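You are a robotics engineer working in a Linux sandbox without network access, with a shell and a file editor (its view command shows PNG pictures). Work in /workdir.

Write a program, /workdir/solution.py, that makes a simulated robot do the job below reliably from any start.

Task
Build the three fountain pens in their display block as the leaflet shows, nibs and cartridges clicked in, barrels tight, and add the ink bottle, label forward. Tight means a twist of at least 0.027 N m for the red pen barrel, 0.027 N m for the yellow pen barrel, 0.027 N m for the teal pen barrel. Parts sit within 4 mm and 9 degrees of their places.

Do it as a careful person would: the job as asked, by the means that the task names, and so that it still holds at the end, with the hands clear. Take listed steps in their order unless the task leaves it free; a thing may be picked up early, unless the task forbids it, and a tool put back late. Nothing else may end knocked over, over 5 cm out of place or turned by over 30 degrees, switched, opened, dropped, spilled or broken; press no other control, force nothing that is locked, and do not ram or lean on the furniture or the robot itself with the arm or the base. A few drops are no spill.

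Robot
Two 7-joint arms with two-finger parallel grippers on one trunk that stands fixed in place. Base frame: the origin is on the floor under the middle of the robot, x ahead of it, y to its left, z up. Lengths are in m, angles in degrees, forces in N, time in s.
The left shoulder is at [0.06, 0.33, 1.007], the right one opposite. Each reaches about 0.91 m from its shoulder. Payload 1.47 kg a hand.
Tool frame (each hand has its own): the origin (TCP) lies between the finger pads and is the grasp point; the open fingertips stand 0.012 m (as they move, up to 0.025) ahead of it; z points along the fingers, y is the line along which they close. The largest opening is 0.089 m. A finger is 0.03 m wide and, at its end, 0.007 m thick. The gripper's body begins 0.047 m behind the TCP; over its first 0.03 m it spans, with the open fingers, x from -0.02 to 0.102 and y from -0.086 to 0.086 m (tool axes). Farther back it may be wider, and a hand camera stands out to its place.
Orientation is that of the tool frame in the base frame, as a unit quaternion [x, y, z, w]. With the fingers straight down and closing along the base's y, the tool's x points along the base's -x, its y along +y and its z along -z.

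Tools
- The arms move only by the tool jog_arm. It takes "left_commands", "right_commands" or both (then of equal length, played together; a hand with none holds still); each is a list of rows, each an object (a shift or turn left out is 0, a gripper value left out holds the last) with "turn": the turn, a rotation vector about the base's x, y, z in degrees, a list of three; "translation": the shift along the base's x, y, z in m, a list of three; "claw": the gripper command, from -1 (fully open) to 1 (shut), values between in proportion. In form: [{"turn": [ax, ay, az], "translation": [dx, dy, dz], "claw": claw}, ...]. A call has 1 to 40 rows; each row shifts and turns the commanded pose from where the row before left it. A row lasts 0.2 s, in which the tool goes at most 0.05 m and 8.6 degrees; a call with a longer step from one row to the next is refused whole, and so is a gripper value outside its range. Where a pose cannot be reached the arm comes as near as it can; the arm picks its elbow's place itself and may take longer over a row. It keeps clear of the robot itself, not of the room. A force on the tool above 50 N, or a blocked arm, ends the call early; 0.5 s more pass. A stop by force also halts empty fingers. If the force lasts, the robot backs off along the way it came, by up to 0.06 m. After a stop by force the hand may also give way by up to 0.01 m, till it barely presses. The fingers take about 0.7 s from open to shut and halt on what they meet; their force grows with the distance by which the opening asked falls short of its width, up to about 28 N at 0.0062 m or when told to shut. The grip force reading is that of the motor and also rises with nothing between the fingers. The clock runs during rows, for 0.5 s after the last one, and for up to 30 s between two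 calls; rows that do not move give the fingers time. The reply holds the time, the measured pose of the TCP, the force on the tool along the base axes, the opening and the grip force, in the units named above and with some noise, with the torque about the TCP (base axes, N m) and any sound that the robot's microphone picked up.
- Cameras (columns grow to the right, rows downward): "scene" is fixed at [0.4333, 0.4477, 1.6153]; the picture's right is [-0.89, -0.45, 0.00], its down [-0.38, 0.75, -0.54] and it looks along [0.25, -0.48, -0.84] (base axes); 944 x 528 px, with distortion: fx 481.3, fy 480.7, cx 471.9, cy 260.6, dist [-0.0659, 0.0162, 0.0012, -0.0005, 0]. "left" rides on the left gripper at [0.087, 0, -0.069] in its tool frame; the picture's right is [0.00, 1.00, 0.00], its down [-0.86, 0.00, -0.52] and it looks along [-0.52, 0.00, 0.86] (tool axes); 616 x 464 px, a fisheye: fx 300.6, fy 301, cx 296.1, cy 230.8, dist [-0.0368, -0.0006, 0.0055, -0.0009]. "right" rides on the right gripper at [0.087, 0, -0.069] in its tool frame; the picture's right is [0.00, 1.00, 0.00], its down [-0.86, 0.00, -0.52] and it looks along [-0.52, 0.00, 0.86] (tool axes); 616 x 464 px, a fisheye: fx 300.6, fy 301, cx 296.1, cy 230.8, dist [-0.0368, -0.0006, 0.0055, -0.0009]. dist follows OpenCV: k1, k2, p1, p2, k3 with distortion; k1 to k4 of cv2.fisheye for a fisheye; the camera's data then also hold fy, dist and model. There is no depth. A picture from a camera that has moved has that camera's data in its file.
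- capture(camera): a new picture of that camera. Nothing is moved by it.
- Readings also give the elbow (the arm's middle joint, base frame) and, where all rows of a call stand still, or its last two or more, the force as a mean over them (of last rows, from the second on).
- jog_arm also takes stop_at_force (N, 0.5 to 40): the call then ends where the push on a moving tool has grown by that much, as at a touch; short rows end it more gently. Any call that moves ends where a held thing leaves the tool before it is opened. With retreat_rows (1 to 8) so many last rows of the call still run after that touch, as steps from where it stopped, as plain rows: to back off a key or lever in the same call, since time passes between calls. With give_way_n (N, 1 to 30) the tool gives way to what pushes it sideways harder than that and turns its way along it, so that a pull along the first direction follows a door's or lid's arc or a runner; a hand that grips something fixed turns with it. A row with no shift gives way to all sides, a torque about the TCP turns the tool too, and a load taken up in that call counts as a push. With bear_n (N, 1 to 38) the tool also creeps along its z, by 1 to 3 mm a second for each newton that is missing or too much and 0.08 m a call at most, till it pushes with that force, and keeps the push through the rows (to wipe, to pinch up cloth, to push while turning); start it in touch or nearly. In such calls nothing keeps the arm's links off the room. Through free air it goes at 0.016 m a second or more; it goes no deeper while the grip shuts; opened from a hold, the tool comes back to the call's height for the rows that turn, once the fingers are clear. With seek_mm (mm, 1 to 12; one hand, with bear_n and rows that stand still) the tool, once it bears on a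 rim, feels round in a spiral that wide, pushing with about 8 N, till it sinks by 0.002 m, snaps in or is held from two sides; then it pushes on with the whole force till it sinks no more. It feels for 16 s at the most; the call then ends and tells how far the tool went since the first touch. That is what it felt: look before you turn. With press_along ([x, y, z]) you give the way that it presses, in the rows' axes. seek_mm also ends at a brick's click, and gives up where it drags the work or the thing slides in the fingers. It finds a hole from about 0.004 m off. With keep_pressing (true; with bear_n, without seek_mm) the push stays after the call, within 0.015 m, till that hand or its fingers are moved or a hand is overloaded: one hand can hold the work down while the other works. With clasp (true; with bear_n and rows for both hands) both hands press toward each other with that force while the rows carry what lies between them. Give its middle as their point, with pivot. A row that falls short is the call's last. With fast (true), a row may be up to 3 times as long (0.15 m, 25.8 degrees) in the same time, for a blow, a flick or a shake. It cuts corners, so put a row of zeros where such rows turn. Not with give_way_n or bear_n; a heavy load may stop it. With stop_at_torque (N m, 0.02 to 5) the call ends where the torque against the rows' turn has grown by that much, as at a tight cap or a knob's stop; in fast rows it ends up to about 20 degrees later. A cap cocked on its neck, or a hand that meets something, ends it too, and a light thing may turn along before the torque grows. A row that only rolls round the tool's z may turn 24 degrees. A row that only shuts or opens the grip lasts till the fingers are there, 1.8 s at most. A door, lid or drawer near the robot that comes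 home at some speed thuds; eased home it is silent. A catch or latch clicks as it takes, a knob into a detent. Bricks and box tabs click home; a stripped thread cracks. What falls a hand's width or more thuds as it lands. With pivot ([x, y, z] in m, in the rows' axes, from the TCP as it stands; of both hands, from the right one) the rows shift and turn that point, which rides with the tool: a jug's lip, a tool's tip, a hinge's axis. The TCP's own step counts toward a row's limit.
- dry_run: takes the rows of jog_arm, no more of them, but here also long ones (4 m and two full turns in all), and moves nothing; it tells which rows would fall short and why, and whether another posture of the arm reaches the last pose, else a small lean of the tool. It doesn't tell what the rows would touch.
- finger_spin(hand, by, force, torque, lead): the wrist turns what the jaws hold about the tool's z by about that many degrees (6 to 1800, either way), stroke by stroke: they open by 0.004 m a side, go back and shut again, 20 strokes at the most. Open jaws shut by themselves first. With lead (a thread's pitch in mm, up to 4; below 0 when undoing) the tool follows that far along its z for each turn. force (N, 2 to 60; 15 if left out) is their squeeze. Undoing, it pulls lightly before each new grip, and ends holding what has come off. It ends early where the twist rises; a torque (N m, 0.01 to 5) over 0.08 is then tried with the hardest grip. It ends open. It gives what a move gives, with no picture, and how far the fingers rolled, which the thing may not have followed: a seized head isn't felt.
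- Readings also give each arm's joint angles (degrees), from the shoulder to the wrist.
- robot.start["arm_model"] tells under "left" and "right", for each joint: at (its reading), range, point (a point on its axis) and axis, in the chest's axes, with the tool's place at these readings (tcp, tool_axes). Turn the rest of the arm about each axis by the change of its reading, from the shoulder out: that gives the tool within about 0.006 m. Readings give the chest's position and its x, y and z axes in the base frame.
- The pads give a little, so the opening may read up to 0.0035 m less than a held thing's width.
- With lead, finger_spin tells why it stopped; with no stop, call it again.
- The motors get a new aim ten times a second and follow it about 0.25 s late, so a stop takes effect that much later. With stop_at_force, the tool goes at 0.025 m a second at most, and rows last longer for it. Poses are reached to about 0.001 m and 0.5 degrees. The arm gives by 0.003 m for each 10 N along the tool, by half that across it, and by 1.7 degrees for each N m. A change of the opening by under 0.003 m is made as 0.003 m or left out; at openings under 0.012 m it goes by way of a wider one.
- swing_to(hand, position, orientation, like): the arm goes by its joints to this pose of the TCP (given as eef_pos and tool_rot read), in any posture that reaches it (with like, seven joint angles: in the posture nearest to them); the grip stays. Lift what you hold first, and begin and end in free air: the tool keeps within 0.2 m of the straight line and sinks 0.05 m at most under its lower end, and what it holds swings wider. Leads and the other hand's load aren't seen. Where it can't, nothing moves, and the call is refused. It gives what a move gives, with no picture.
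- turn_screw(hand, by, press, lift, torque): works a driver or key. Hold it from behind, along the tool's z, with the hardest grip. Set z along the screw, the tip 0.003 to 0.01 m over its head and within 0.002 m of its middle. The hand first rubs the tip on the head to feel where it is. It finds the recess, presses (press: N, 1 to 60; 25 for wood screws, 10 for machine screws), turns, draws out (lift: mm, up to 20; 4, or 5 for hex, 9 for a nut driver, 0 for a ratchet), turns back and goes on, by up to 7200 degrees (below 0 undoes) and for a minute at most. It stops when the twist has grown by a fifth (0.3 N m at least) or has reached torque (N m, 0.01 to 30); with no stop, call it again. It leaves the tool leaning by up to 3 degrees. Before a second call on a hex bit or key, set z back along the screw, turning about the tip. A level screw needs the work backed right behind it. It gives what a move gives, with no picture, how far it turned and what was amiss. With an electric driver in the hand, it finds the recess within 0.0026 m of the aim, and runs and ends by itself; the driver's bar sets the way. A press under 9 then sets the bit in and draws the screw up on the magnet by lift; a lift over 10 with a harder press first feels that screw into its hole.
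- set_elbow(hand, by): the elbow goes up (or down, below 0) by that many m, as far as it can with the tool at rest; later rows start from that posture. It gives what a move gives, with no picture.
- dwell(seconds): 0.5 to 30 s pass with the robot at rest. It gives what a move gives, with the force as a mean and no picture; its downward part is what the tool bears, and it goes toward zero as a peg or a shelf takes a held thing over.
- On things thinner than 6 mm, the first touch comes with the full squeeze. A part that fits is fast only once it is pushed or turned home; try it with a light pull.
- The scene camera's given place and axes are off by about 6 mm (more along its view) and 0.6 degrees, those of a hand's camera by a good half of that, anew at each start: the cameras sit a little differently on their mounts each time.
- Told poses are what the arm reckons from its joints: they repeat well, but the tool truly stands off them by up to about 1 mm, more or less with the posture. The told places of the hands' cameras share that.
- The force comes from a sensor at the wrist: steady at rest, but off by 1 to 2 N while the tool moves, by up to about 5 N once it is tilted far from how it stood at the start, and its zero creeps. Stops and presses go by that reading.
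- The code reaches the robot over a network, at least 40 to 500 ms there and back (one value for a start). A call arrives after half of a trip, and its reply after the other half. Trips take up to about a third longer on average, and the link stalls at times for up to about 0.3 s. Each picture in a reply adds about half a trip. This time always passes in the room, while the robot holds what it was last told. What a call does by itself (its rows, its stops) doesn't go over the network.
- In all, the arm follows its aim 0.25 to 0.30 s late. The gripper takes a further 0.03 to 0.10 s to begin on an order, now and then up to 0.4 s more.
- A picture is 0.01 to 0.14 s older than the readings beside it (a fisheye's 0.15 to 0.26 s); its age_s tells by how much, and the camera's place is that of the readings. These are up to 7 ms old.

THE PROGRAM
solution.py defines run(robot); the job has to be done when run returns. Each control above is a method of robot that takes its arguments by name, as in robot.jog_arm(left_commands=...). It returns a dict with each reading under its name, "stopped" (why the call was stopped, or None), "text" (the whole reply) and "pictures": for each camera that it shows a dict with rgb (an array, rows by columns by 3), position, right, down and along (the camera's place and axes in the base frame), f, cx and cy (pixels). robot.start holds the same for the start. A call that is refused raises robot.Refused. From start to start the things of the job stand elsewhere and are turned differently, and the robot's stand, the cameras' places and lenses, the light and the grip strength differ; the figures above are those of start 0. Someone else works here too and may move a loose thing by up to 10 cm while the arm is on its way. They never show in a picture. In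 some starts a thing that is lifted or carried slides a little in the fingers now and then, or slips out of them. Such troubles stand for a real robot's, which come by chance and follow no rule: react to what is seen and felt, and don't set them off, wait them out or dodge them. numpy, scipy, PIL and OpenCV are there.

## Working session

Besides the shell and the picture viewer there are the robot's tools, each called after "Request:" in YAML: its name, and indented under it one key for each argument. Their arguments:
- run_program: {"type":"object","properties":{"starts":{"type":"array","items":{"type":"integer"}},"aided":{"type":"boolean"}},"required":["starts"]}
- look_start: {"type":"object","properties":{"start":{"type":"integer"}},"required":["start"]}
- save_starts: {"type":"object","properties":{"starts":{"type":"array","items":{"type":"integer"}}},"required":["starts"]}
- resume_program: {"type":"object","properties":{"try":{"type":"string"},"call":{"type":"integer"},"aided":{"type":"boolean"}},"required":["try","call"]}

Start 0 reads:
clock: 0.0
left_eef_pos: [0.4458, 0.1237, 1.0512]
left_tool_rot: [0.001, 1.0, 0.0, 0.0]
left_contact_force: [0.0, 0.0, 0.0]
left_ft_torque: [0.0, 0.0, 0.0]
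left_finger_gap: 0.0888
left_grasp_force: 0.2
left_joint angles: [41.0, -8.4, -12.0, 112.0, -1.8, 76.2, -150.4]
left_elbow: [0.073, 0.333, 1.304]
right_eef_pos: [0.4214, -0.2873, 1.0219]
right_tool_rot: [0.0, 1.0, 0.0, 0.0]
right_contact_force: [0.0, 0.0, 0.0]
right_ft_torque: [0.0, 0.0, 0.0]
right_finger_gap: 0.0888
right_grasp_force: 0.0
right_joint angles: [65.6, -35.3, -46.4, 128.5, -25.3, 78.7, -149.7]
right_elbow: [0.0369, -0.4728, 1.2672]
chest position: [-0.0001, 0.0001, 1.0071]
chest axes: [[1.0, -0.0004, 0.0], [0.0004, 1.0, 0.0], [0.0, 0.0, 1.0]]
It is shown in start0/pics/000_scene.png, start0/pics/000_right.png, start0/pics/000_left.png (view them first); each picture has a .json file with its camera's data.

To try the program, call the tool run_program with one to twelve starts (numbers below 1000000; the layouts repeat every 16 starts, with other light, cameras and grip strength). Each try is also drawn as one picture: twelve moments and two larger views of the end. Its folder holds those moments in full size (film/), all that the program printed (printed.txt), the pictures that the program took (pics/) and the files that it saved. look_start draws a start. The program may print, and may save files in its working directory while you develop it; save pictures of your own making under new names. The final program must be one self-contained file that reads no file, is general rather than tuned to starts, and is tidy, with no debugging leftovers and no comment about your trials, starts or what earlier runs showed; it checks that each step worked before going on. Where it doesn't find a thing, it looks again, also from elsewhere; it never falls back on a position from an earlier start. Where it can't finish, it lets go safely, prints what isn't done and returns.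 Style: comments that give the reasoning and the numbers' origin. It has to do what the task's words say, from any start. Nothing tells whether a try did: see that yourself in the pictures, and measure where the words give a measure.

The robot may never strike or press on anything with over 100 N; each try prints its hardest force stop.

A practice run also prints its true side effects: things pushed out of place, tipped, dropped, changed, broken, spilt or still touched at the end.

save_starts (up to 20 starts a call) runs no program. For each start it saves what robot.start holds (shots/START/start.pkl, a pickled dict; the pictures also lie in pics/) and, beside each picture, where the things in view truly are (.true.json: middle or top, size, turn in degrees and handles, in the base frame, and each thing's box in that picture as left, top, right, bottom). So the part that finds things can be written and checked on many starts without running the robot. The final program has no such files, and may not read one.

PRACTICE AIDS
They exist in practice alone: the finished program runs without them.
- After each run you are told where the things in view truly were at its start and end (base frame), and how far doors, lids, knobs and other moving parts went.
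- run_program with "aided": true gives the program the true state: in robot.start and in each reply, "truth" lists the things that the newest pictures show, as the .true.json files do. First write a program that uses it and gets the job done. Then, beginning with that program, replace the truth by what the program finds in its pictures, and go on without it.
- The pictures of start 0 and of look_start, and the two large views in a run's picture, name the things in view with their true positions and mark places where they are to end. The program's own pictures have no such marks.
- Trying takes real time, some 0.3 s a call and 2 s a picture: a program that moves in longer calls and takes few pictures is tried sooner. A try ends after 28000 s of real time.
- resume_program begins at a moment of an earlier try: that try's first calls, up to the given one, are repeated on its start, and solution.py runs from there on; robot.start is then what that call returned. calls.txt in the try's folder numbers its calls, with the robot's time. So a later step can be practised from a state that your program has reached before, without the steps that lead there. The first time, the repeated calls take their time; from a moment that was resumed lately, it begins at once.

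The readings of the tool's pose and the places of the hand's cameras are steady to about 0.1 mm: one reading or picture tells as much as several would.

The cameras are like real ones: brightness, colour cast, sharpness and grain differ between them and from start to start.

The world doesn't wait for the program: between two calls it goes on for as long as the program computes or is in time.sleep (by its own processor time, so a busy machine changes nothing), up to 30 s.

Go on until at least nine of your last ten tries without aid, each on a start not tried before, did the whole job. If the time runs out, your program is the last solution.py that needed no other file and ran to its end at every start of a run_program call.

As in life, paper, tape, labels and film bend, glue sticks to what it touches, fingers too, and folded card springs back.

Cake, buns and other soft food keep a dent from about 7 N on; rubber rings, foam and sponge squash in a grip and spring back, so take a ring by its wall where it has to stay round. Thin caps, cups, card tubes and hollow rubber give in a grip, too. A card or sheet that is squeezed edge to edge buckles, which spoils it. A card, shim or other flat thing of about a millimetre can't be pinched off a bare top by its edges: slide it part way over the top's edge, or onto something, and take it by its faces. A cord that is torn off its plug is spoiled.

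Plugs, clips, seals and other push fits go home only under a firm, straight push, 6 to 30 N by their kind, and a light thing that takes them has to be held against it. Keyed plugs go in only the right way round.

```bash
cd /workdir; ls -laR . | head -50; cat start0/pics/*.json; nproc; free -g; python3 -c "import cv2, scipy, numpy, sys; print(cv2.__version__, scipy.__version__, numpy.__version__, sys.version)"
```

```text
.:
total 16
drwxr-xr-x  4 agent agent 4096 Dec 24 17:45 .
drwxr-xr-x 22 root  root  4096 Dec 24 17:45 ..
drwxr-xr-x  2 agent agent 4096 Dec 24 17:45 pics
drwxr-xr-x  3 agent agent 4096 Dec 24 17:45 start0

./pics:
total 8
drwxr-xr-x 2 agent agent 4096 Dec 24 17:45 .
drwxr-xr-x 4 agent agent 4096 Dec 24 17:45 ..

./start0:
total 12
drwxr-xr-x 3 agent agent 4096 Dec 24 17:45 .
drwxr-xr-x 4 agent agent 4096 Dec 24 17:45 ..
drwxr-xr-x 2 agent agent 4096 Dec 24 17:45 pics

./start0/pics:
total 1512
drwxr-xr-x 2 agent agent   4096 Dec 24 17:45 .
drwxr-xr-x 3 agent agent   4096 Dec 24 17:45 ..
-rw-r--r-- 1 agent agent    273 Jan  1  1970 000_left.json
-rw-r--r-- 1 agent agent 448089 Jan  1  1970 000_left.png
-rw-r--r-- 1 agent agent    275 Jan  1  1970 000_right.json
-rw-r--r-- 1 agent agent 361198 Jan  1  1970 000_right.png
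-rw-r--r-- 1 agent agent    277 Jan  1  1970 000_scene.json
-rw-r--r-- 1 agent agent 712446 Jan  1  1970 000_scene.png
{"position": [0.3587, 0.125, 1.1203], "right": [0.0025, 1.0, 0.0008], "down": [0.8547, -0.0026, 0.5192], "along": [0.5192, -0.0005, -0.8547], "f": 300.6, "cx": 296.1, "cy": 230.8, "fy": 301.0, "dist": [-0.0368, -0.0006, 0.0055, -0.0009], "model": "fisheye", "age_s": 0.241}{"position": [0.3346, -0.2869, 1.0906], "right": [0.0023, 1.0, 0.0012], "down": [0.8548, -0.0026, 0.5191], "along": [0.5191, -0.0002, -0.8548], "f": 300.6, "cx": 296.1, "cy": 230.8, "fy": 301.0, "dist": [-0.0368, -0.0006, 0.0055, -0.0009], "model": "fisheye", "age_s": 0.224}{"position": [0.4333, 0.4477, 1.6153], "right": [-0.8909, -0.4542, 0.0], "down": [-0.3815, 0.7483, -0.5427], "along": [0.2465, -0.4835, -0.8399], "f": 481.3, "cx": 471.9, "cy": 260.6, "fy": 480.7, "dist": [-0.0659, 0.0162, 0.0012, -0.0005, 0], "model": "radial", "age_s": 0.11}2
               total        used        free      shared  buff/cache   available
Mem:               3           0           3           0           0           3
Swap:              0           0           0
4.12.0 1.16.1 2.3.5 3.13.15 (main, Aug  5 2026, 12:25:43) [GCC 15.3.0]
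```

View /workdir/start0/pics/000_scene.png

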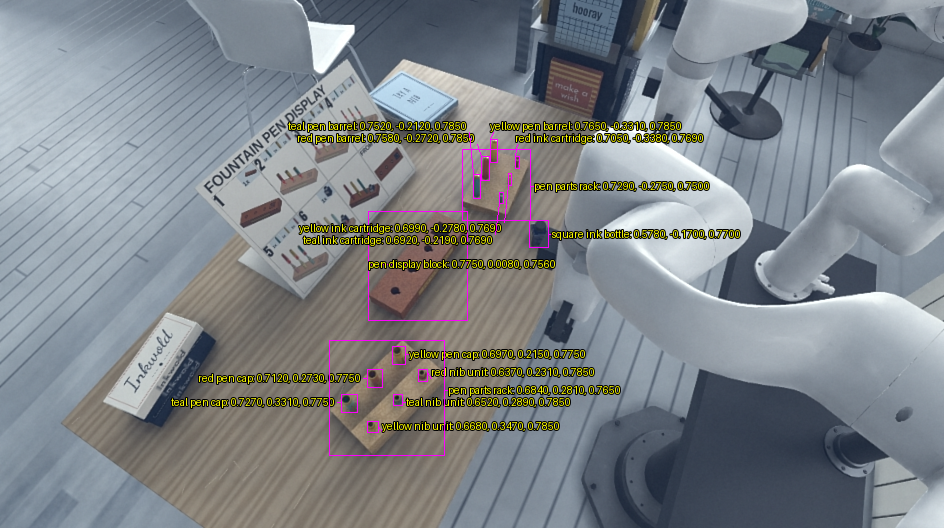

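View /workdir/start0/pics/000_right.png

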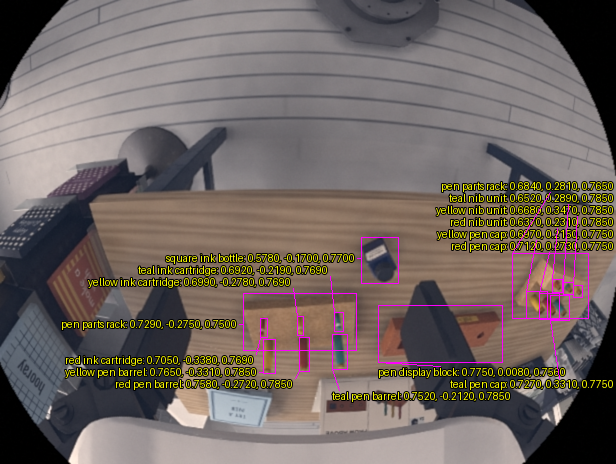

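View /workdir/start0/pics/000_left.png

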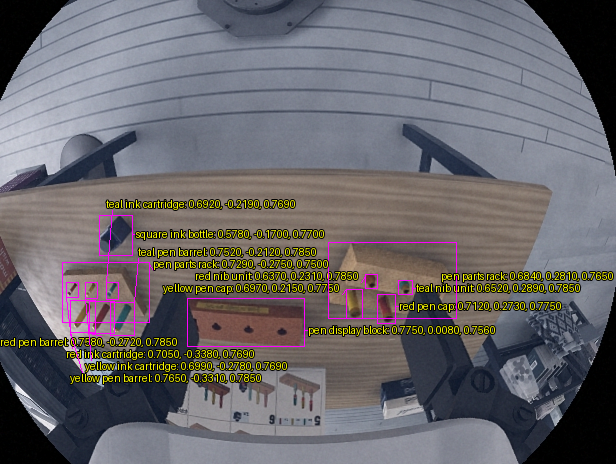

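Request:
save_starts:
  starts: [0,1,2,3,4,5,6,7,8,9,10,11,12,13,14,15]

```text
shots/0: start.pkl, pics/000_scene.true.json, pics/000_right.true.json, pics/000_left.true.json
shots/1: start.pkl, pics/000_scene.true.json, pics/000_right.true.json, pics/000_left.true.json
shots/2: start.pkl, pics/000_scene.true.json, pics/000_right.true.json, pics/000_left.true.json
shots/3: start.pkl, pics/000_scene.true.json, pics/000_right.true.json, pics/000_left.true.json
shots/4: start.pkl, pics/000_scene.true.json, pics/000_right.true.json, pics/000_left.true.json
shots/5: start.pkl, pics/000_scene.true.json, pics/000_right.true.json, pics/000_left.true.json
shots/6: start.pkl, pics/000_scene.true.json, pics/000_right.true.json, pics/000_left.true.json
shots/7: start.pkl, pics/000_scene.true.json, pics/000_right.true.json, pics/000_left.true.json
shots/8: start.pkl, pics/000_scene.true.json, pics/000_right.true.json, pics/000_left.true.json
shots/9: start.pkl, pics/000_scene.true.json, pics/000_right.true.json, pics/000_left.true.json
shots/10: start.pkl, pics/000_scene.true.json, pics/000_right.true.json, pics/000_left.true.json
shots/11: start.pkl, pics/000_scene.true.json, pics/000_right.true.json, pics/000_left.true.json
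shots/12: start.pkl, pics/000_scene.true.json, pics/000_right.true.json, pics/000_left.true.json
shots/13: start.pkl, pics/000_scene.true.json, pics/000_right.true.json, pics/000_left.true.json
shots/14: start.pkl, pics/000_scene.true.json, pics/000_right.true.json, pics/000_left.true.json
shots/15: start.pkl, pics/000_scene.true.json, pics/000_right.true.json, pics/000_left.true.json
```

```bash
cd /workdir; ls -R shots/0; python3 -c "
import json,pickle,pprint
print(open('shots/0/pics/000_scene.true.json').read())
d=pickle.load(open('shots/0/start.pkl','rb'))
for k,v in d.items():
    if k=='pictures':
        for c,p in v.items():
            print(c,{a:(b if a!='rgb' else b.shape) for a,b in p.items()})
    else: print(k,repr(v))
"
```

```text
shots/0:
pics
start.pkl

shots/0/pics:
000_left.json
000_left.png
000_left.true.json
000_right.json
000_right.png
000_right.true.json
000_scene.json
000_scene.png
000_scene.true.json
{"time_s": 0.0, "things": [{"name": "pen display block", "centre": [0.775, 0.008, 0.756], "size": [0.25, 0.08, 0.032], "yaw": -94.0, "tilt": 0, "foot_top_z": [0.74, 0.772], "box": [368, 211, 467, 320]}, {"name": "red pen cap", "centre": [0.712, 0.273, 0.775], "size": [0.017, 0.02, 0.062], "yaw": -105.0, "tilt": 0, "foot_top_z": [0.744, 0.806], "box": [367, 369, 382, 387]}, {"name": "yellow pen cap", "centre": [0.697, 0.215, 0.775], "size": [0.017, 0.02, 0.062], "yaw": -105.0, "tilt": 0, "foot_top_z": [0.744, 0.806], "box": [392, 346, 405, 364]}, {"name": "teal pen cap", "centre": [0.727, 0.331, 0.775], "size": [0.017, 0.02, 0.062], "yaw": -105.0, "tilt": 0, "foot_top_z": [0.744, 0.806], "box": [341, 394, 357, 412]}, {"name": "square ink bottle", "centre": [0.578, -0.17, 0.77], "size": [0.035, 0.035, 0.061], "yaw": -58.0, "tilt": 0, "foot_top_z":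 [0.74, 0.801], "box": [529, 220, 548, 247]}, {"name": "red nib unit", "centre": [0.637, 0.231, 0.785], "size": [0.016, 0.016, 0.043], "yaw": -105.0, "tilt": 0, "foot_top_z": [0.764, 0.807], "box": [418, 369, 427, 381]}, {"name": "red ink cartridge", "centre": [0.705, -0.338, 0.769], "size": [0.007, 0.007, 0.048], "yaw": -84.0, "tilt": 0, "foot_top_z": [0.745, 0.793], "box": [515, 156, 519, 168]}, {"name": "red pen barrel", "centre": [0.758, -0.272, 0.785], "size": [0.016, 0.016, 0.08], "yaw": -84.0, "tilt": 0, "foot_top_z": [0.745, 0.825], "box": [481, 156, 489, 180]}, {"name": "yellow nib unit", "centre": [0.668, 0.347, 0.785], "size": [0.016, 0.016, 0.043], "yaw": -105.0, "tilt": 0, "foot_top_z": [0.764, 0.807], "box": [367, 421, 378, 432]}, {"name": "yellow ink cartridge", "centre": [0.699, -0.278, 0.769], "size": [0.007, 0.007, 0.048], "yaw": -84.0, "tilt": 0, "foot_top_z": [0.745, 0.793], "box": [508, 173, 511, 185]}, {"name": "yellow pen barrel", "centre": [0.765, -0.331, 0.785], "size": [0.016, 0.016, 0.08], "yaw": -84.0, "tilt": 0, "foot_top_z": [0.745, 0.825], "box": [490, 139, 497, 162]}, {"name": "teal nib unit", "centre": [0.652, 0.289, 0.785], "size": [0.016, 0.016, 0.043], "yaw": -105.0, "tilt": 0, "foot_top_z": [0.764, 0.807], "box": [393, 394, 402, 405]}, {"name": "teal ink cartridge", "centre": [0.692, -0.219, 0.769], "size": [0.007, 0.007, 0.048], "yaw": -84.0, "tilt": 0, "foot_top_z": [0.745, 0.793], "box": [499, 192, 503, 203]}, {"name": "teal pen barrel", "centre": [0.752, -0.212, 0.785], "size": [0.016, 0.016, 0.08], "yaw": -84.0, "tilt": 0, "foot_top_z": [0.745, 0.825], "box": [473, 174, 480, 198]}, {"name": "pen parts rack", "centre": [0.684, 0.281, 0.765], "size": [0.18, 0.11, 0.05], "yaw": -105.0, "tilt": 0, "foot_top_z": [0.74, 0.79], "box": [329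, 340, 444, 455]}, {"name": "pen parts rack", "centre": [0.729, -0.275, 0.75], "size": [0.18, 0.11, 0.02], "yaw": -84.0, "tilt": 0, "foot_top_z": [0.74, 0.76], "box": [462, 149, 530, 220]}]}
stopped None
text 'clock: 0.0\nleft_eef_pos: [0.4458, 0.1237, 1.0512]\nleft_tool_rot: [0.001, 1.0, 0.0, 0.0]\nleft_contact_force: [0.0, 0.0, 0.0]\nleft_ft_torque: [0.0, 0.0, 0.0]\nleft_finger_gap: 0.0888\nleft_grasp_force: 0.2\nleft_joint angles: [41.0, -8.4, -12.0, 112.0, -1.8, 76.2, -150.4]\nleft_elbow: [0.073, 0.333, 1.304]\nright_eef_pos: [0.4214, -0.2873, 1.0219]\nright_tool_rot: [0.0, 1.0, 0.0, 0.0]\nright_contact_force: [0.0, 0.0, 0.0]\nright_ft_torque: [0.0, 0.0, 0.0]\nright_finger_gap: 0.0888\nright_grasp_force: 0.0\nright_joint angles: [65.6, -35.3, -46.4, 128.5, -25.3, 78.7, -149.7]\nright_elbow: [0.0369, -0.4728, 1.2672]\nchest position: [-0.0001, 0.0001, 1.0071]\nchest axes: [[1.0, -0.0004, 0.0], [0.0004, 1.0, 0.0], [0.0, 0.0, 1.0]]'
clock 0.0
left_eef_pos [0.4458, 0.1237, 1.0512]
left_tool_rot [0.001, 1.0, 0.0, 0.0]
left_contact_force [0.0, 0.0, 0.0]
left_ft_torque [0.0, 0.0, 0.0]
left_finger_gap 0.0888
left_grasp_force 0.2
left_joint angles [41.0, -8.4, -12.0, 112.0, -1.8, 76.2, -150.4]
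left_elbow [0.073, 0.333, 1.304]
right_eef_pos [0.4214, -0.2873, 1.0219]
right_tool_rot [0.0, 1.0, 0.0, 0.0]
right_contact_force [0.0, 0.0, 0.0]
right_ft_torque [0.0, 0.0, 0.0]
right_finger_gap 0.0888
right_grasp_force 0.0
right_joint angles [65.6, -35.3, -46.4, 128.5, -25.3, 78.7, -149.7]
right_elbow [0.0369, -0.4728, 1.2672]
chest position [-0.0001, 0.0001, 1.0071]
chest axes [[1.0, -0.0004, 0.0], [0.0004, 1.0, 0.0], [0.0, 0.0, 1.0]]
scene {'position': array([0.4333, 0.4477, 1.6153]), 'right': array([-0.8909, -0.4542,  0.    ]), 'down': array([-0.3815,  0.7483, -0.5427]), 'along': array([ 0.2465, -0.4835, -0.8399]), 'f': 481.3, 'cx': 471.9, 'cy': 260.6, 'fy': 480.7, 'dist': array([-0.0659,  0.0162,  0.0012, -0.0005,  0.    ]), 'model': 'radial', 'age_s': 0.11, 'rgb': (528, 944, 3)}
right {'position': array([ 0.3346, -0.2869,  1.0906]), 'right': array([0.0023, 1.    , 0.0012]), 'down': array([ 0.8548, -0.0026,  0.5191]), 'along': array([ 5.191e-01, -2.000e-04, -8.548e-01]), 'f': 300.6, 'cx': 296.1, 'cy': 230.8, 'fy': 301.0, 'dist': array([-0.0368, -0.0006,  0.0055, -0.0009]), 'model': 'fisheye', 'age_s': 0.224, 'rgb': (464, 616, 3)}
left {'position': array([0.3587, 0.125 , 1.1203]), 'right': array([2.5e-03, 1.0e+00, 8.0e-04]), 'down': array([ 0.8547, -0.0026,  0.5192]), 'along': array([ 5.192e-01, -5.000e-04, -8.547e-01]), 'f': 300.6, 'cx': 296.1, 'cy': 230.8, 'fy': 301.0, 'dist': array([-0.0368, -0.0006,  0.0055, -0.0009]), 'model': 'fisheye', 'age_s': 0.241, 'rgb': (464, 616, 3)}
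arm_model {'left': {'at': [41.02, -8.4, -11.98, 112.03, -1.78, 76.15, -150.44], 'range': [[-175.0, 175.0], [-116.0, 118.0], [-175.0, 175.0], [-3.0, 181.0], [-175.0, 175.0], [-95.0, 178.0], [-175.0, 175.0]], 'point': [[0.06, 0.33, 0.0], [0.06, 0.33, 0.0], [0.0277, 0.3581, 0.2899], [0.0732, 0.333, 0.2974], [0.3797, 0.1617, 0.2909], [0.3797, 0.1617, 0.2909], [0.4458, 0.1241, 0.1939]], 'axis': [[0.0, 0.0, -1.0], [0.6564, 0.7544, 0.0], [0.1102, -0.0959, -0.9893], [0.4872, 0.8728, -0.0303], [-0.8444, 0.4796, 0.2386], [0.4939, 0.8695, -0.0001], [-0.0006, 0.0005, 1.0]], 'slides': [False, False, False, False, False, False, False], 'tcp': [0.4459, 0.124, 0.0441], 'tool_axes': [[-1.0, 0.0006, -0.0006], [0.0006, 1.0, -0.0005], [0.0006, -0.0005, -1.0]]}, 'right': {'at': [65.62, -35.25, -46.42, 128.45, -25.26, 78.66, -149.71], 'range': [[-175.0, 175.0], [-116.0, 118.0], [-175.0, 175.0], [-3.0, 181.0], [-175.0, 175.0], [-95.0, 178.0], [-175.0, 175.0]], 'point': [[0.06, -0.33, 0.0], [0.06, -0.33, 0.0], [-0.0098, -0.484, 0.2393], [0.037, -0.4728, 0.2602], [0.3556, -0.3251, 0.2617], [0.3556, -0.3251, 0.2617], [0.4213, -0.2868, 0.1647]], 'axis': [[0.0, 0.0, 1.0], [-0.9108, 0.4128, 0.0], [-0.2383, -0.5257, 0.8166], [-0.3837, 0.8234, 0.4181], [0.8469, 0.4943, -0.1962], [-0.5041, 0.8636, -0.0004], [0.0005, -0.0001, -1.0]], 'slides': [False, False, False, False, False, False, False], 'tcp': [0.4214, -0.2868, 0.0149], 'tool_axes': [[-1.0, 0.0002, -0.0005], [0.0002, 1.0, -0.0001], [0.0005, -0.0001, -1.0]]}}
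```

```bash
cd /workdir; python3 -c "
import json,pickle,pprint
from PIL import Image
for s in range(16):
    t=json.load(open(f'shots/{s}/pics/000_scene.true.json'))
    names={x['name'] for x in t['things']}
    d=pickle.load(open(f'shots/{s}/start.pkl','rb'))
    print('---',s,d['left_eef_pos'],d['right_eef_pos'],d['chest position'],d['scene']['position'],d['scene']['rgb'].shape,d['left']['rgb'].shape, d['left']['f'],d['right']['f'])
    for x in t['things']:
        print('   ',x['name'],x['centre'],x['size'],x['yaw'],x['foot_top_z'])
im=Image.open('shots/0/pics/000_scene.png').crop((180,50,560,330)).resize((1520,1120),Image.LANCZOS); im.save('/tmp/a.png')
"
```

```text
Traceback (most recent call last):
  File "<string>", line 8, in <module>
    print('---',s,d['left_eef_pos'],d['right_eef_pos'],d['chest position'],d['scene']['position'],d['scene']['rgb'].shape,d['left']['rgb'].shape, d['left']['f'],d['right']['f'])
                                                                           ~^^^^^^^^^
KeyError: 'scene'
```

View /tmp/a.png

```text
The path /tmp/a.png does not exist. Please provide a valid path.
```

```bash
cd /workdir; python3 -c "
import json,pickle,pprint
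from PIL import Image
for s in range(16):
    t=json.load(open(f'shots/{s}/pics/000_scene.true.json'))
    names={x['name'] for x in t['things']}
    d=pickle.load(open(f'shots/{s}/start.pkl','rb'));p=d['pictures']
    print('---',s,d['left_eef_pos'],d['right_eef_pos'],d['chest position'],p['scene']['position'],p['scene']['rgb'].shape,p['left']['rgb'].shape, p['left']['f'],p['right']['f'],len(t['things']))
    for x in t['things']:
        if 'rack' in x['name'] or 'block' in x['name'] or 'bottle' in x['name'] or s in (1,): print('   ',x['name'],x['centre'],x['size'],x['yaw'],x['foot_top_z'])
im=Image.open('shots/0/pics/000_scene.png').crop((180,50,560,330)).resize((1520,1120),Image.LANCZOS); im.save('/tmp/a.png')
"
```

```text
--- 0 [0.4458, 0.1237, 1.0512] [0.4214, -0.2873, 1.0219] [-0.0001, 0.0001, 1.0071] [0.4333 0.4477 1.6153] (528, 944, 3) (464, 616, 3) 300.6 300.6 16
    pen display block [0.775, 0.008, 0.756] [0.25, 0.08, 0.032] -94.0 [0.74, 0.772]
    square ink bottle [0.578, -0.17, 0.77] [0.035, 0.035, 0.061] -58.0 [0.74, 0.801]
    pen parts rack [0.684, 0.281, 0.765] [0.18, 0.11, 0.05] -105.0 [0.74, 0.79]
    pen parts rack [0.729, -0.275, 0.75] [0.18, 0.11, 0.02] -84.0 [0.74, 0.76]
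--- 1 [0.4757, 0.6365, 1.0029] [0.5524, -0.2976, 1.0041] [-0.0001, -0.0001, 1.0069] [0.2624 0.6977 1.6548] (528, 944, 3) (464, 616, 3) 300.6 300.6 15
    pen display block [0.791, -0.009, 0.756] [0.25, 0.08, 0.032] -78.0 [0.74, 0.772]
    red pen cap [0.643, 0.234, 0.775] [0.017, 0.02, 0.062] -103.0 [0.744, 0.806]
    yellow pen cap [0.63, 0.176, 0.775] [0.017, 0.02, 0.062] -103.0 [0.744, 0.806]
    teal pen cap [0.657, 0.292, 0.775] [0.017, 0.02, 0.062] -103.0 [0.744, 0.806]
    square ink bottle [0.607, -0.105, 0.77] [0.035, 0.035, 0.061] -72.0 [0.74, 0.801]
    red nib unit [0.57, 0.19, 0.785] [0.016, 0.016, 0.043] -103.0 [0.764, 0.807]
    red ink cartridge [0.671, -0.316, 0.769] [0.007, 0.007, 0.048] -85.0 [0.745, 0.793]
    red pen barrel [0.725, -0.251, 0.785] [0.016, 0.016, 0.08] -85.0 [0.745, 0.825]
    yellow nib unit [0.597, 0.306, 0.785] [0.016, 0.016, 0.043] -103.0 [0.764, 0.807]
    yellow ink cartridge [0.666, -0.256, 0.769] [0.007, 0.007, 0.048] -85.0 [0.745, 0.793]
    yellow pen barrel [0.731, -0.311, 0.785] [0.016, 0.016, 0.08] -85.0 [0.745, 0.825]
    teal nib unit [0.583, 0.248, 0.785] [0.016, 0.016, 0.043] -103.0 [0.764, 0.807]
    teal ink cartridge [0.661, -0.196, 0.769] [0.007, 0.007, 0.048] -85.0 [0.745, 0.793]
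    teal pen barrel [0.72, -0.191, 0.785] [0.016, 0.016, 0.08] -85.0 [0.745, 0.825]
    pen parts rack [0.696, -0.254, 0.75] [0.18, 0.11, 0.02] -85.0 [0.74, 0.76]
--- 2 [0.4747, 0.6377, 1.0052] [0.3944, -0.2422, 1.0496] [-0.0002, 0.0, 1.0071] [ 0.4552 -0.6479  1.4905] (528, 944, 3) (464, 616, 3) 300.6 300.6 14
    pen display block [0.689, -0.001, 0.756] [0.25, 0.08, 0.032] -69.0 [0.74, 0.772]
    square ink bottle [0.581, -0.23, 0.77] [0.035, 0.035, 0.061] -47.0 [0.74, 0.801]
--- 3 [0.4753, 0.6368, 1.0012] [0.3199, -0.6344, 1.0936] [-0.0002, 0.0001, 1.007] [0.5022 1.0046 1.5222] (528, 944, 3) (464, 616, 3) 300.6 300.6 16
    pen display block [0.739, 0.003, 0.756] [0.25, 0.08, 0.032] -63.0 [0.74, 0.772]
    square ink bottle [0.555, -0.118, 0.77] [0.035, 0.035, 0.061] -89.0 [0.74, 0.801]
--- 4 [0.4659, 0.6495, 1.0299] [0.4046, -0.225, 1.0968] [0.0003, 0.0001, 1.0069] [0.427  0.7096 1.7089] (528, 944, 3) (464, 616, 3) 300.6 300.6 14
    pen display block [0.696, 0.024, 0.756] [0.25, 0.08, 0.032] -96.0 [0.74, 0.772]
    square ink bottle [0.574, -0.187, 0.77] [0.035, 0.035, 0.061] -55.0 [0.74, 0.801]
--- 5 [0.443, 0.1359, 1.0436] [0.3993, -0.2341, 1.0967] [-0.0, 0.0, 1.0072] [0.5512 0.6592 1.496 ] (528, 944, 3) (464, 616, 3) 300.6 300.6 15
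    pen display block [0.792, 0.004, 0.756] [0.25, 0.08, 0.032] -102.0 [0.74, 0.772]
    square ink bottle [0.575, -0.245, 0.77] [0.035, 0.035, 0.061] -49.0 [0.74, 0.801]
    pen parts rack [0.607, 0.193, 0.765] [0.18, 0.11, 0.05] -71.0 [0.74, 0.79]
--- 6 [0.4826, 0.6267, 1.0132] [0.5863, -0.2856, 0.994] [-0.0001, 0.0, 1.007] [0.4199 0.7269 1.6673] (528, 944, 3) (464, 616, 3) 300.6 300.6 15
    pen display block [0.767, -0.022, 0.756] [0.25, 0.08, 0.032] -113.0 [0.74, 0.772]
    square ink bottle [0.57, -0.24, 0.77] [0.035, 0.035, 0.061] -80.0 [0.74, 0.801]
    pen parts rack [0.74, -0.28, 0.75] [0.18, 0.11, 0.02] -68.0 [0.74, 0.76]
--- 7 [0.4921, 0.6127, 0.9995] [0.3949, -0.2414, 1.0858] [-0.0001, -0.0, 1.0069] [ 0.3541 -0.6698  1.4108] (528, 944, 3) (464, 616, 3) 300.6 300.6 14
    pen display block [0.777, -0.014, 0.756] [0.25, 0.08, 0.032] -102.0 [0.74, 0.772]
    square ink bottle [0.6, -0.116, 0.77] [0.035, 0.035, 0.061] -96.0 [0.74, 0.801]
--- 8 [0.483, 0.626, 1.0041] [0.3902, -0.249, 1.0838] [-0.0001, 0.0001, 1.007] [0.5212 0.9373 1.4624] (528, 944, 3) (464, 616, 3) 300.6 300.6 14
    pen display block [0.696, -0.015, 0.756] [0.25, 0.08, 0.032] -66.0 [0.74, 0.772]
    square ink bottle [0.56, -0.081, 0.77] [0.035, 0.035, 0.061] -45.0 [0.74, 0.801]
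--- 9 [0.4705, 0.6429, 1.0457] [0.5389, -0.3289, 1.0081] [0.0, -0.0, 1.007] [0.1181 0.6968 2.0255] (528, 944, 3) (464, 616, 3) 300.6 300.6 16
    pen display block [0.723, 0.003, 0.756] [0.25, 0.08, 0.032] -78.0 [0.74, 0.772]
    square ink bottle [0.562, -0.156, 0.77] [0.035, 0.035, 0.061] -38.0 [0.74, 0.801]
    pen parts rack [0.703, -0.26, 0.75] [0.18, 0.11, 0.02] -88.0 [0.74, 0.76]
--- 10 [0.4753, 0.6367, 1.0254] [0.4135, -0.2075, 1.0696] [-0.0001, -0.0001, 1.0069] [ 0.3257 -0.5694  1.9914] (528, 944, 3) (464, 616, 3) 300.6 300.6 14
    pen display block [0.696, -0.012, 0.756] [0.25, 0.08, 0.032] -97.0 [0.74, 0.772]
    square ink bottle [0.55, -0.202, 0.77] [0.035, 0.035, 0.061] -77.0 [0.74, 0.801]
--- 11 [0.3857, 0.5633, 1.0658] [0.3793, -0.2658, 1.0656] [-0.0001, 0.0, 1.0072] [ 0.1998 -0.8139  1.7968] (528, 944, 3) (464, 616, 3) 300.6 300.6 14
    pen display block [0.749, -0.017, 0.756] [0.25, 0.08, 0.032] -93.0 [0.74, 0.772]
    square ink bottle [0.572, -0.232, 0.77] [0.035, 0.035, 0.061] -86.0 [0.74, 0.801]
--- 12 [0.4547, 0.0861, 1.0297] [0.5833, -0.268, 0.9945] [0.0001, 0.0001, 1.0071] [ 0.2289 -1.0985  2.0799] (528, 944, 3) (464, 616, 3) 300.6 300.6 16
    pen display block [0.699, -0.007, 0.756] [0.25, 0.08, 0.032] -64.0 [0.74, 0.772]
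    square ink bottle [0.574, -0.195, 0.77] [0.035, 0.035, 0.061] -64.0 [0.74, 0.801]
    pen parts rack [0.706, -0.292, 0.75] [0.18, 0.11, 0.02] -103.0 [0.74, 0.76]
    pen parts rack [0.736, 0.283, 0.765] [0.18, 0.11, 0.05] -89.0 [0.74, 0.79]
--- 13 [0.4547, 0.0842, 0.9981] [0.3805, -0.2637, 1.0972] [-0.0, 0.0001, 1.0071] [ 0.3242 -0.9505  1.6003] (528, 944, 3) (464, 616, 3) 300.6 300.6 15
    pen display block [0.711, -0.015, 0.756] [0.25, 0.08, 0.032] -85.0 [0.74, 0.772]
    square ink bottle [0.586, -0.099, 0.77] [0.035, 0.035, 0.061] -78.0 [0.74, 0.801]
    pen parts rack [0.684, 0.275, 0.765] [0.18, 0.11, 0.05] -61.0 [0.74, 0.79]
--- 14 [0.3799, 0.5712, 1.0627] [0.5447, -0.3274, 0.99] [-0.0001, -0.0, 1.007] [0.1112 0.5737 1.621 ] (528, 944, 3) (464, 616, 3) 300.6 300.6 16
    pen display block [0.773, 0.016, 0.756] [0.25, 0.08, 0.032] -113.0 [0.74, 0.772]
    square ink bottle [0.548, -0.064, 0.77] [0.035, 0.035, 0.061] -80.0 [0.74, 0.801]
    pen parts rack [0.736, -0.241, 0.75] [0.18, 0.11, 0.02] -109.0 [0.74, 0.76]
--- 15 [0.4642, 0.1713, 1.0367] [0.4276, -0.254, 1.0793] [-0.0001, 0.0, 1.007] [0.5185 0.4964 1.6196] (528, 944, 3) (464, 616, 3) 300.6 300.6 16
    pen display block [0.762, -0.009, 0.756] [0.25, 0.08, 0.032] -65.0 [0.74, 0.772]
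    square ink bottle [0.586, -0.255, 0.77] [0.035, 0.035, 0.061] -70.0 [0.74, 0.801]
    pen parts rack [0.594, 0.199, 0.765] [0.18, 0.11, 0.05] -94.0 [0.74, 0.79]
    pen parts rack [0.717, -0.262, 0.75] [0.18, 0.11, 0.02] -110.0 [0.74, 0.76]
```

View /tmp/a.png

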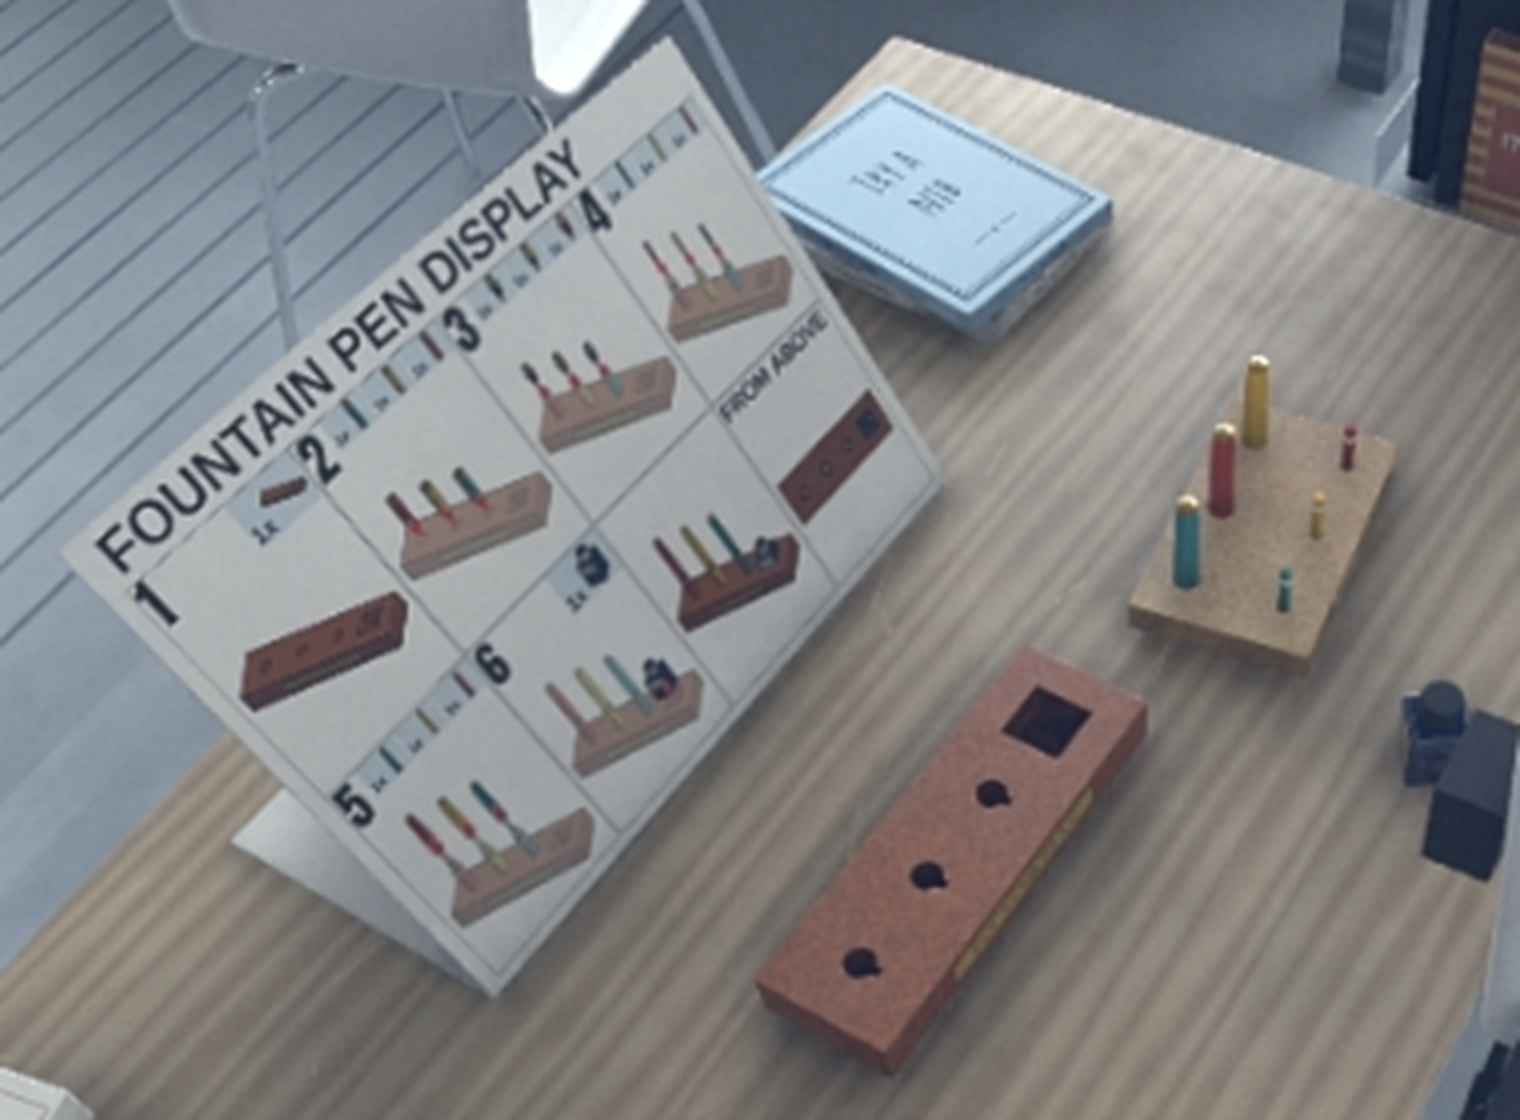

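```bash
cd /workdir; python3 -c "
from PIL import Image
for k in range(4):
    M=Image.new('RGB',(944*2,528*2))
    for i in range(4):
        M.paste(Image.open(f'shots/{k*4+i}/pics/000_scene.png'),((i%2)*944,(i//2)*528))
    M.save(f'/tmp/m{k}.png')
"
```

```text
(no output)
```

View /tmp/m0.png

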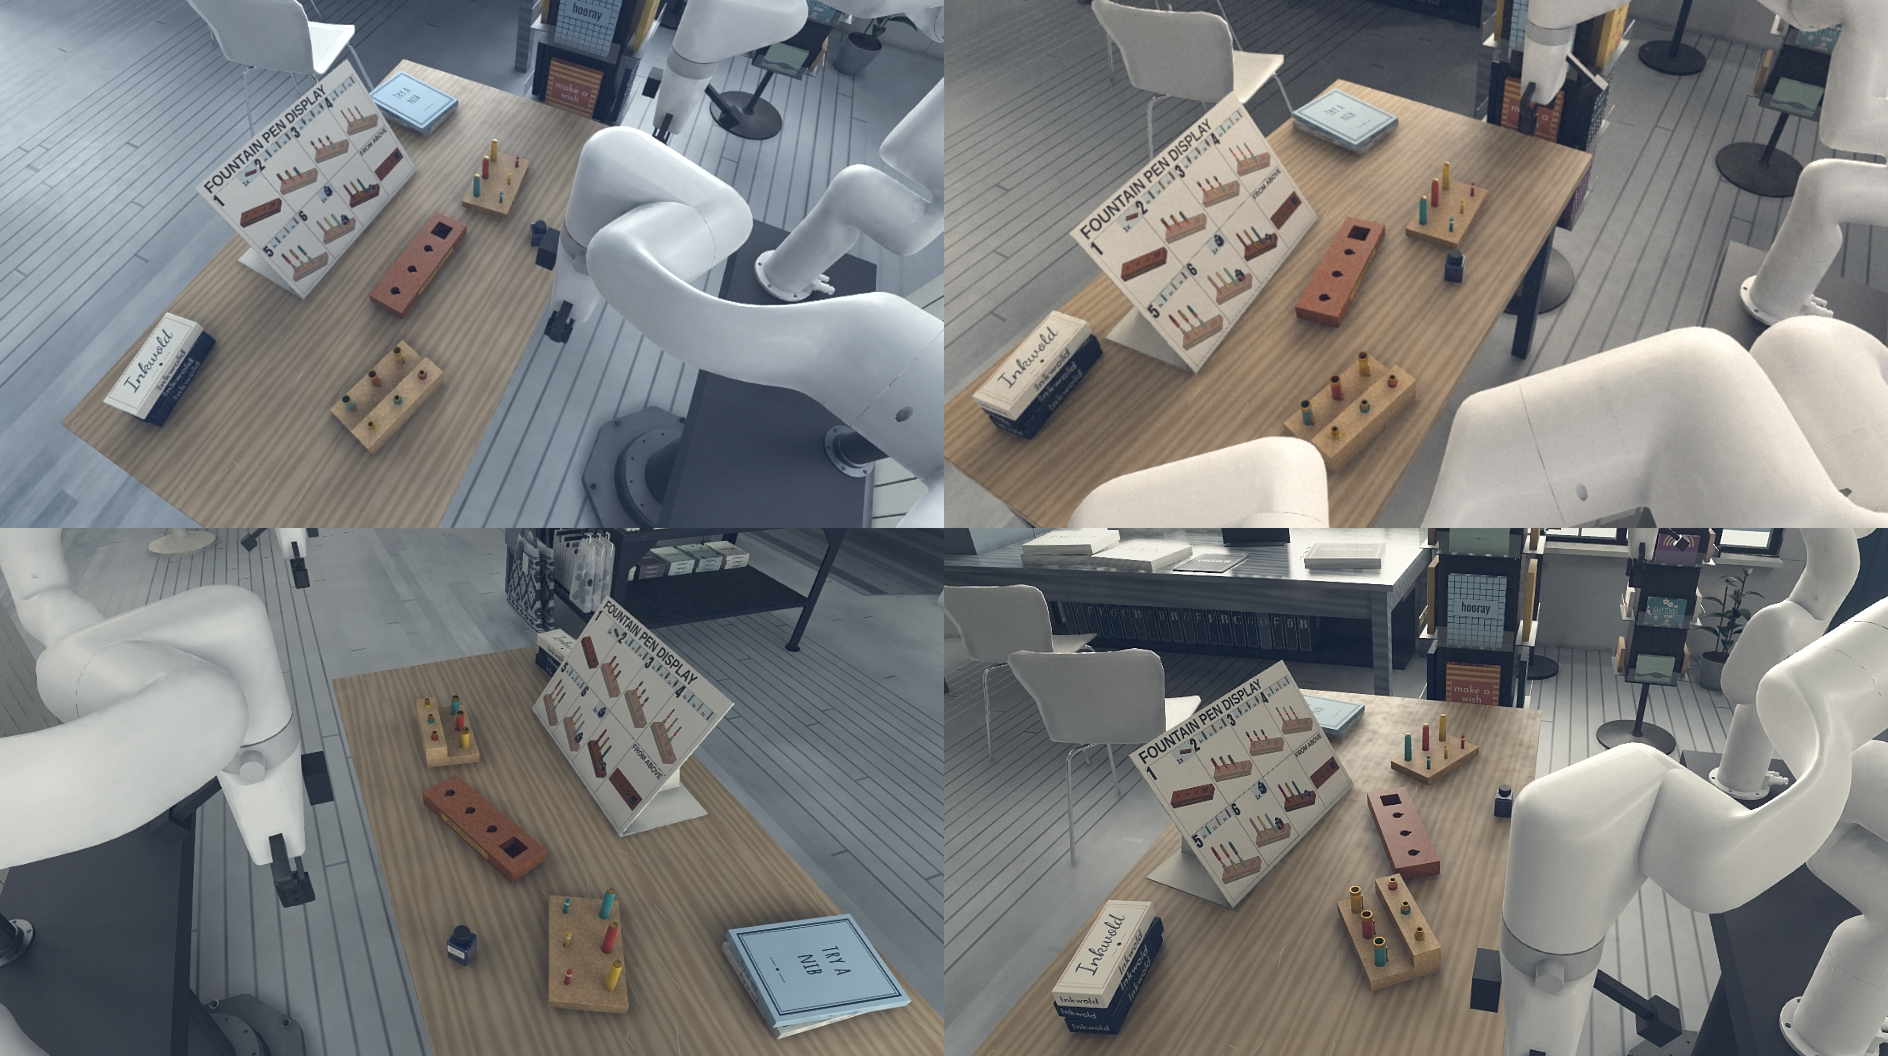

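View /tmp/m2.png

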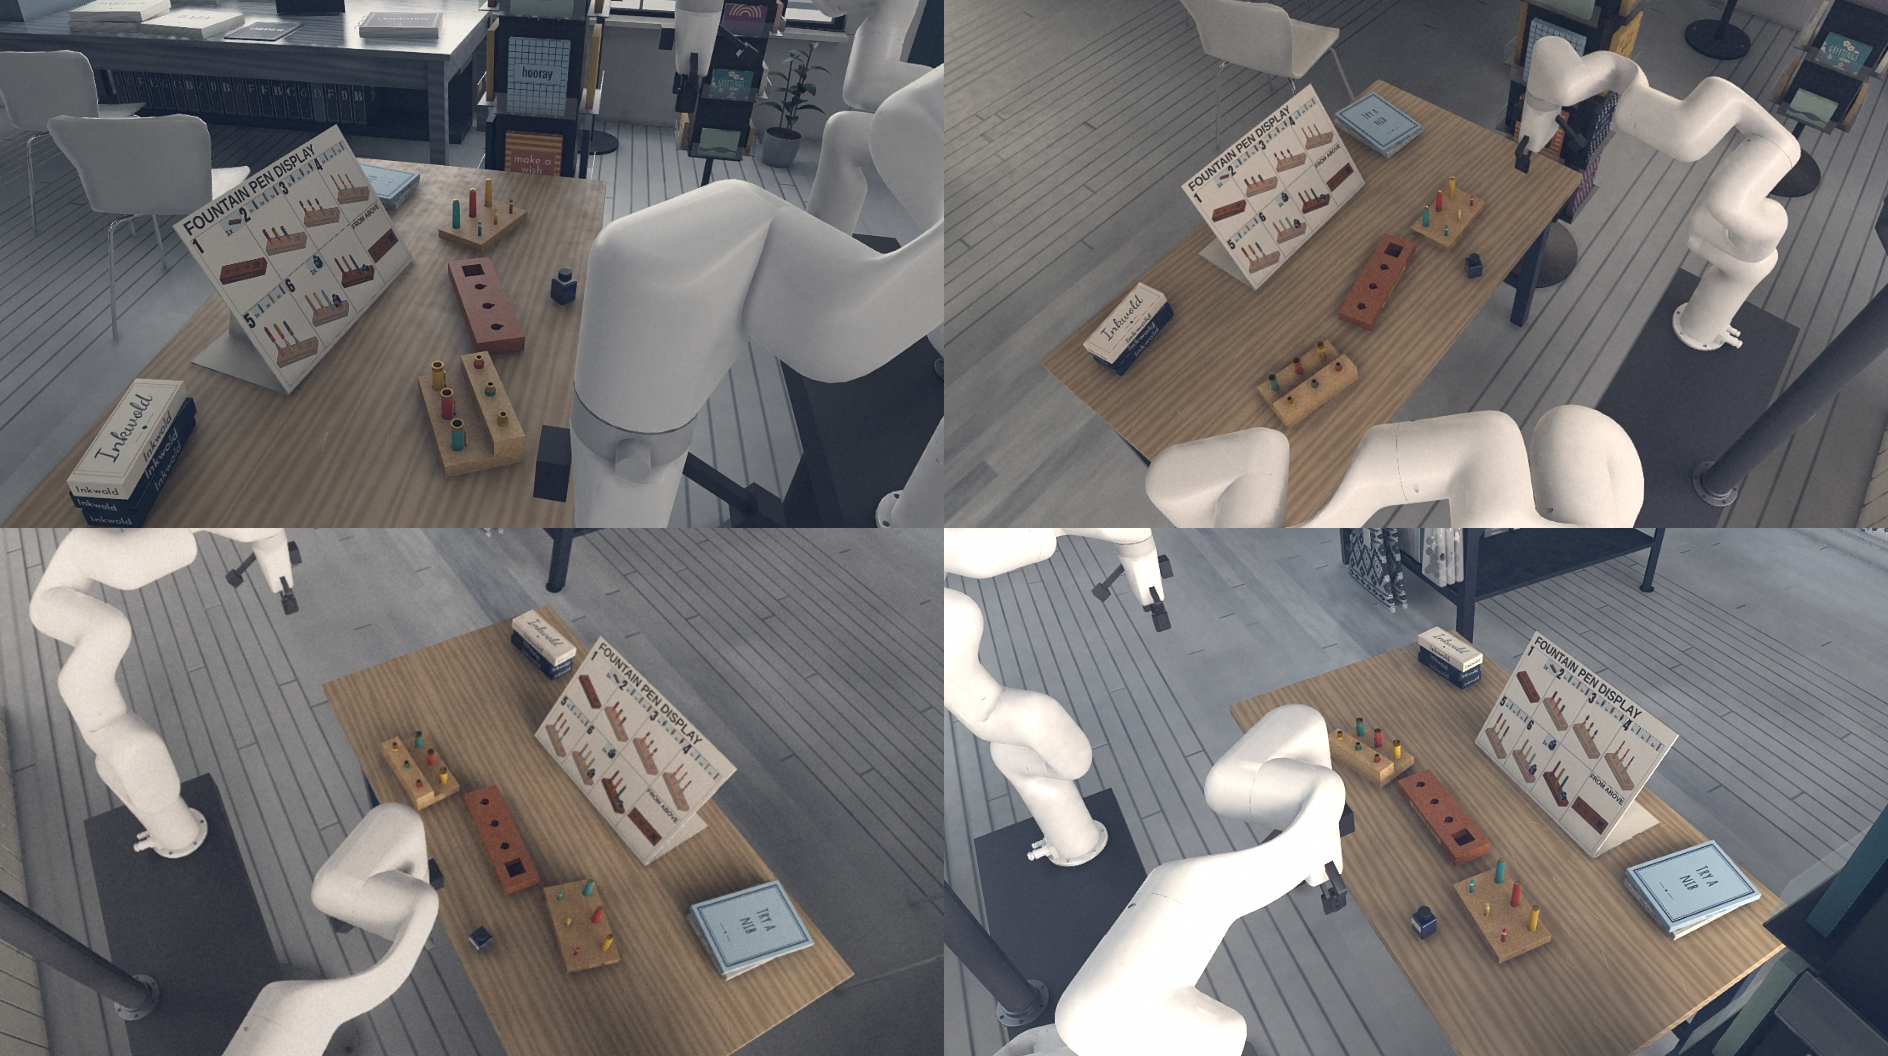

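```bash
mkdir -p /workdir/dev; cd /workdir; cat > solution.py <<'EOF'
import numpy as np, time, pickle
from scipy.spatial.transform import Rotation as Rot
DOWN=Rot.from_quat([0,1,0,0])
def run(robot):
    st={'r':robot.start}
    def goto(h,p,R,claw=None):
        r=st['r']; p0=np.array(r[h+'_eef_pos']); R0=Rot.from_quat(r[h+'_tool_rot'])
        d=np.array(p)-p0; w=(R*R0.inv()).as_rotvec(degrees=True)
        n=int(max(1,np.ceil(np.linalg.norm(d)/0.04),np.ceil(np.linalg.norm(w)/8)))
        rows=[{'translation':list(d/n),'turn':list(w/n)} for _ in range(n)]
        if claw is not None:
            for x in rows: x['claw']=claw
        t=time.time()
        st['r']=r=robot.jog_arm(**{h+'_commands':rows})
        print('goto',h,p,'real',round(time.time()-t,2),list(r.get('pictures',{})),r['stopped'],r[h+'_eef_pos'],r[h+'_joint angles'],r['clock'])
        return r
    def cap(h):
        t=time.time()
        r=robot.capture(camera=h)
        print('cap',round(time.time()-t,2),list(r.keys()),r['text'][:300])
        return r
    print(robot.start['truth'])
    print([a for a in dir(robot) if not a.startswith('_')])
    Z=lambda a,t=0: Rot.from_euler('z',a,degrees=True)*Rot.from_euler('y',t,degrees=True)*DOWN
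    r=goto('left',[0.68,0.28,0.95],Z(-15)); print(r['text']); print(r.keys())
    cap('left')
    goto('left',[0.68,0.28,0.85],Z(-15)); cap('left')
    goto('left',[0.66,0.28,0.83],Z(-15,-30)); cap('left')
    goto('left',[0.76,0.0,0.90],Z(-4)); cap('left')
    goto('left',[0.775,0.04,0.82],Z(-4)); cap('left')
    goto('left',[0.78,0.0,0.90],Z(-4,-45)); cap('left')
    goto('left',[0.80,0.0,0.94],Z(-4,-35)); cap('left')
    goto('left',[0.55,0.3,1.0],Z(0))
    goto('right',[0.72,-0.275,0.95],Z(6)); cap('right')
    goto('right',[0.72,-0.275,0.86],Z(6)); cap('right')
    goto('right',[0.70,-0.275,0.85],Z(6,-30)); cap('right')
    goto('right',[0.578,-0.17,0.86],Z(32)); cap('right')
    goto('right',[0.578,-0.17,0.83],Z(32,-20)); cap('right')
    cap('scene')
EOF
```

```text
(no output)
```

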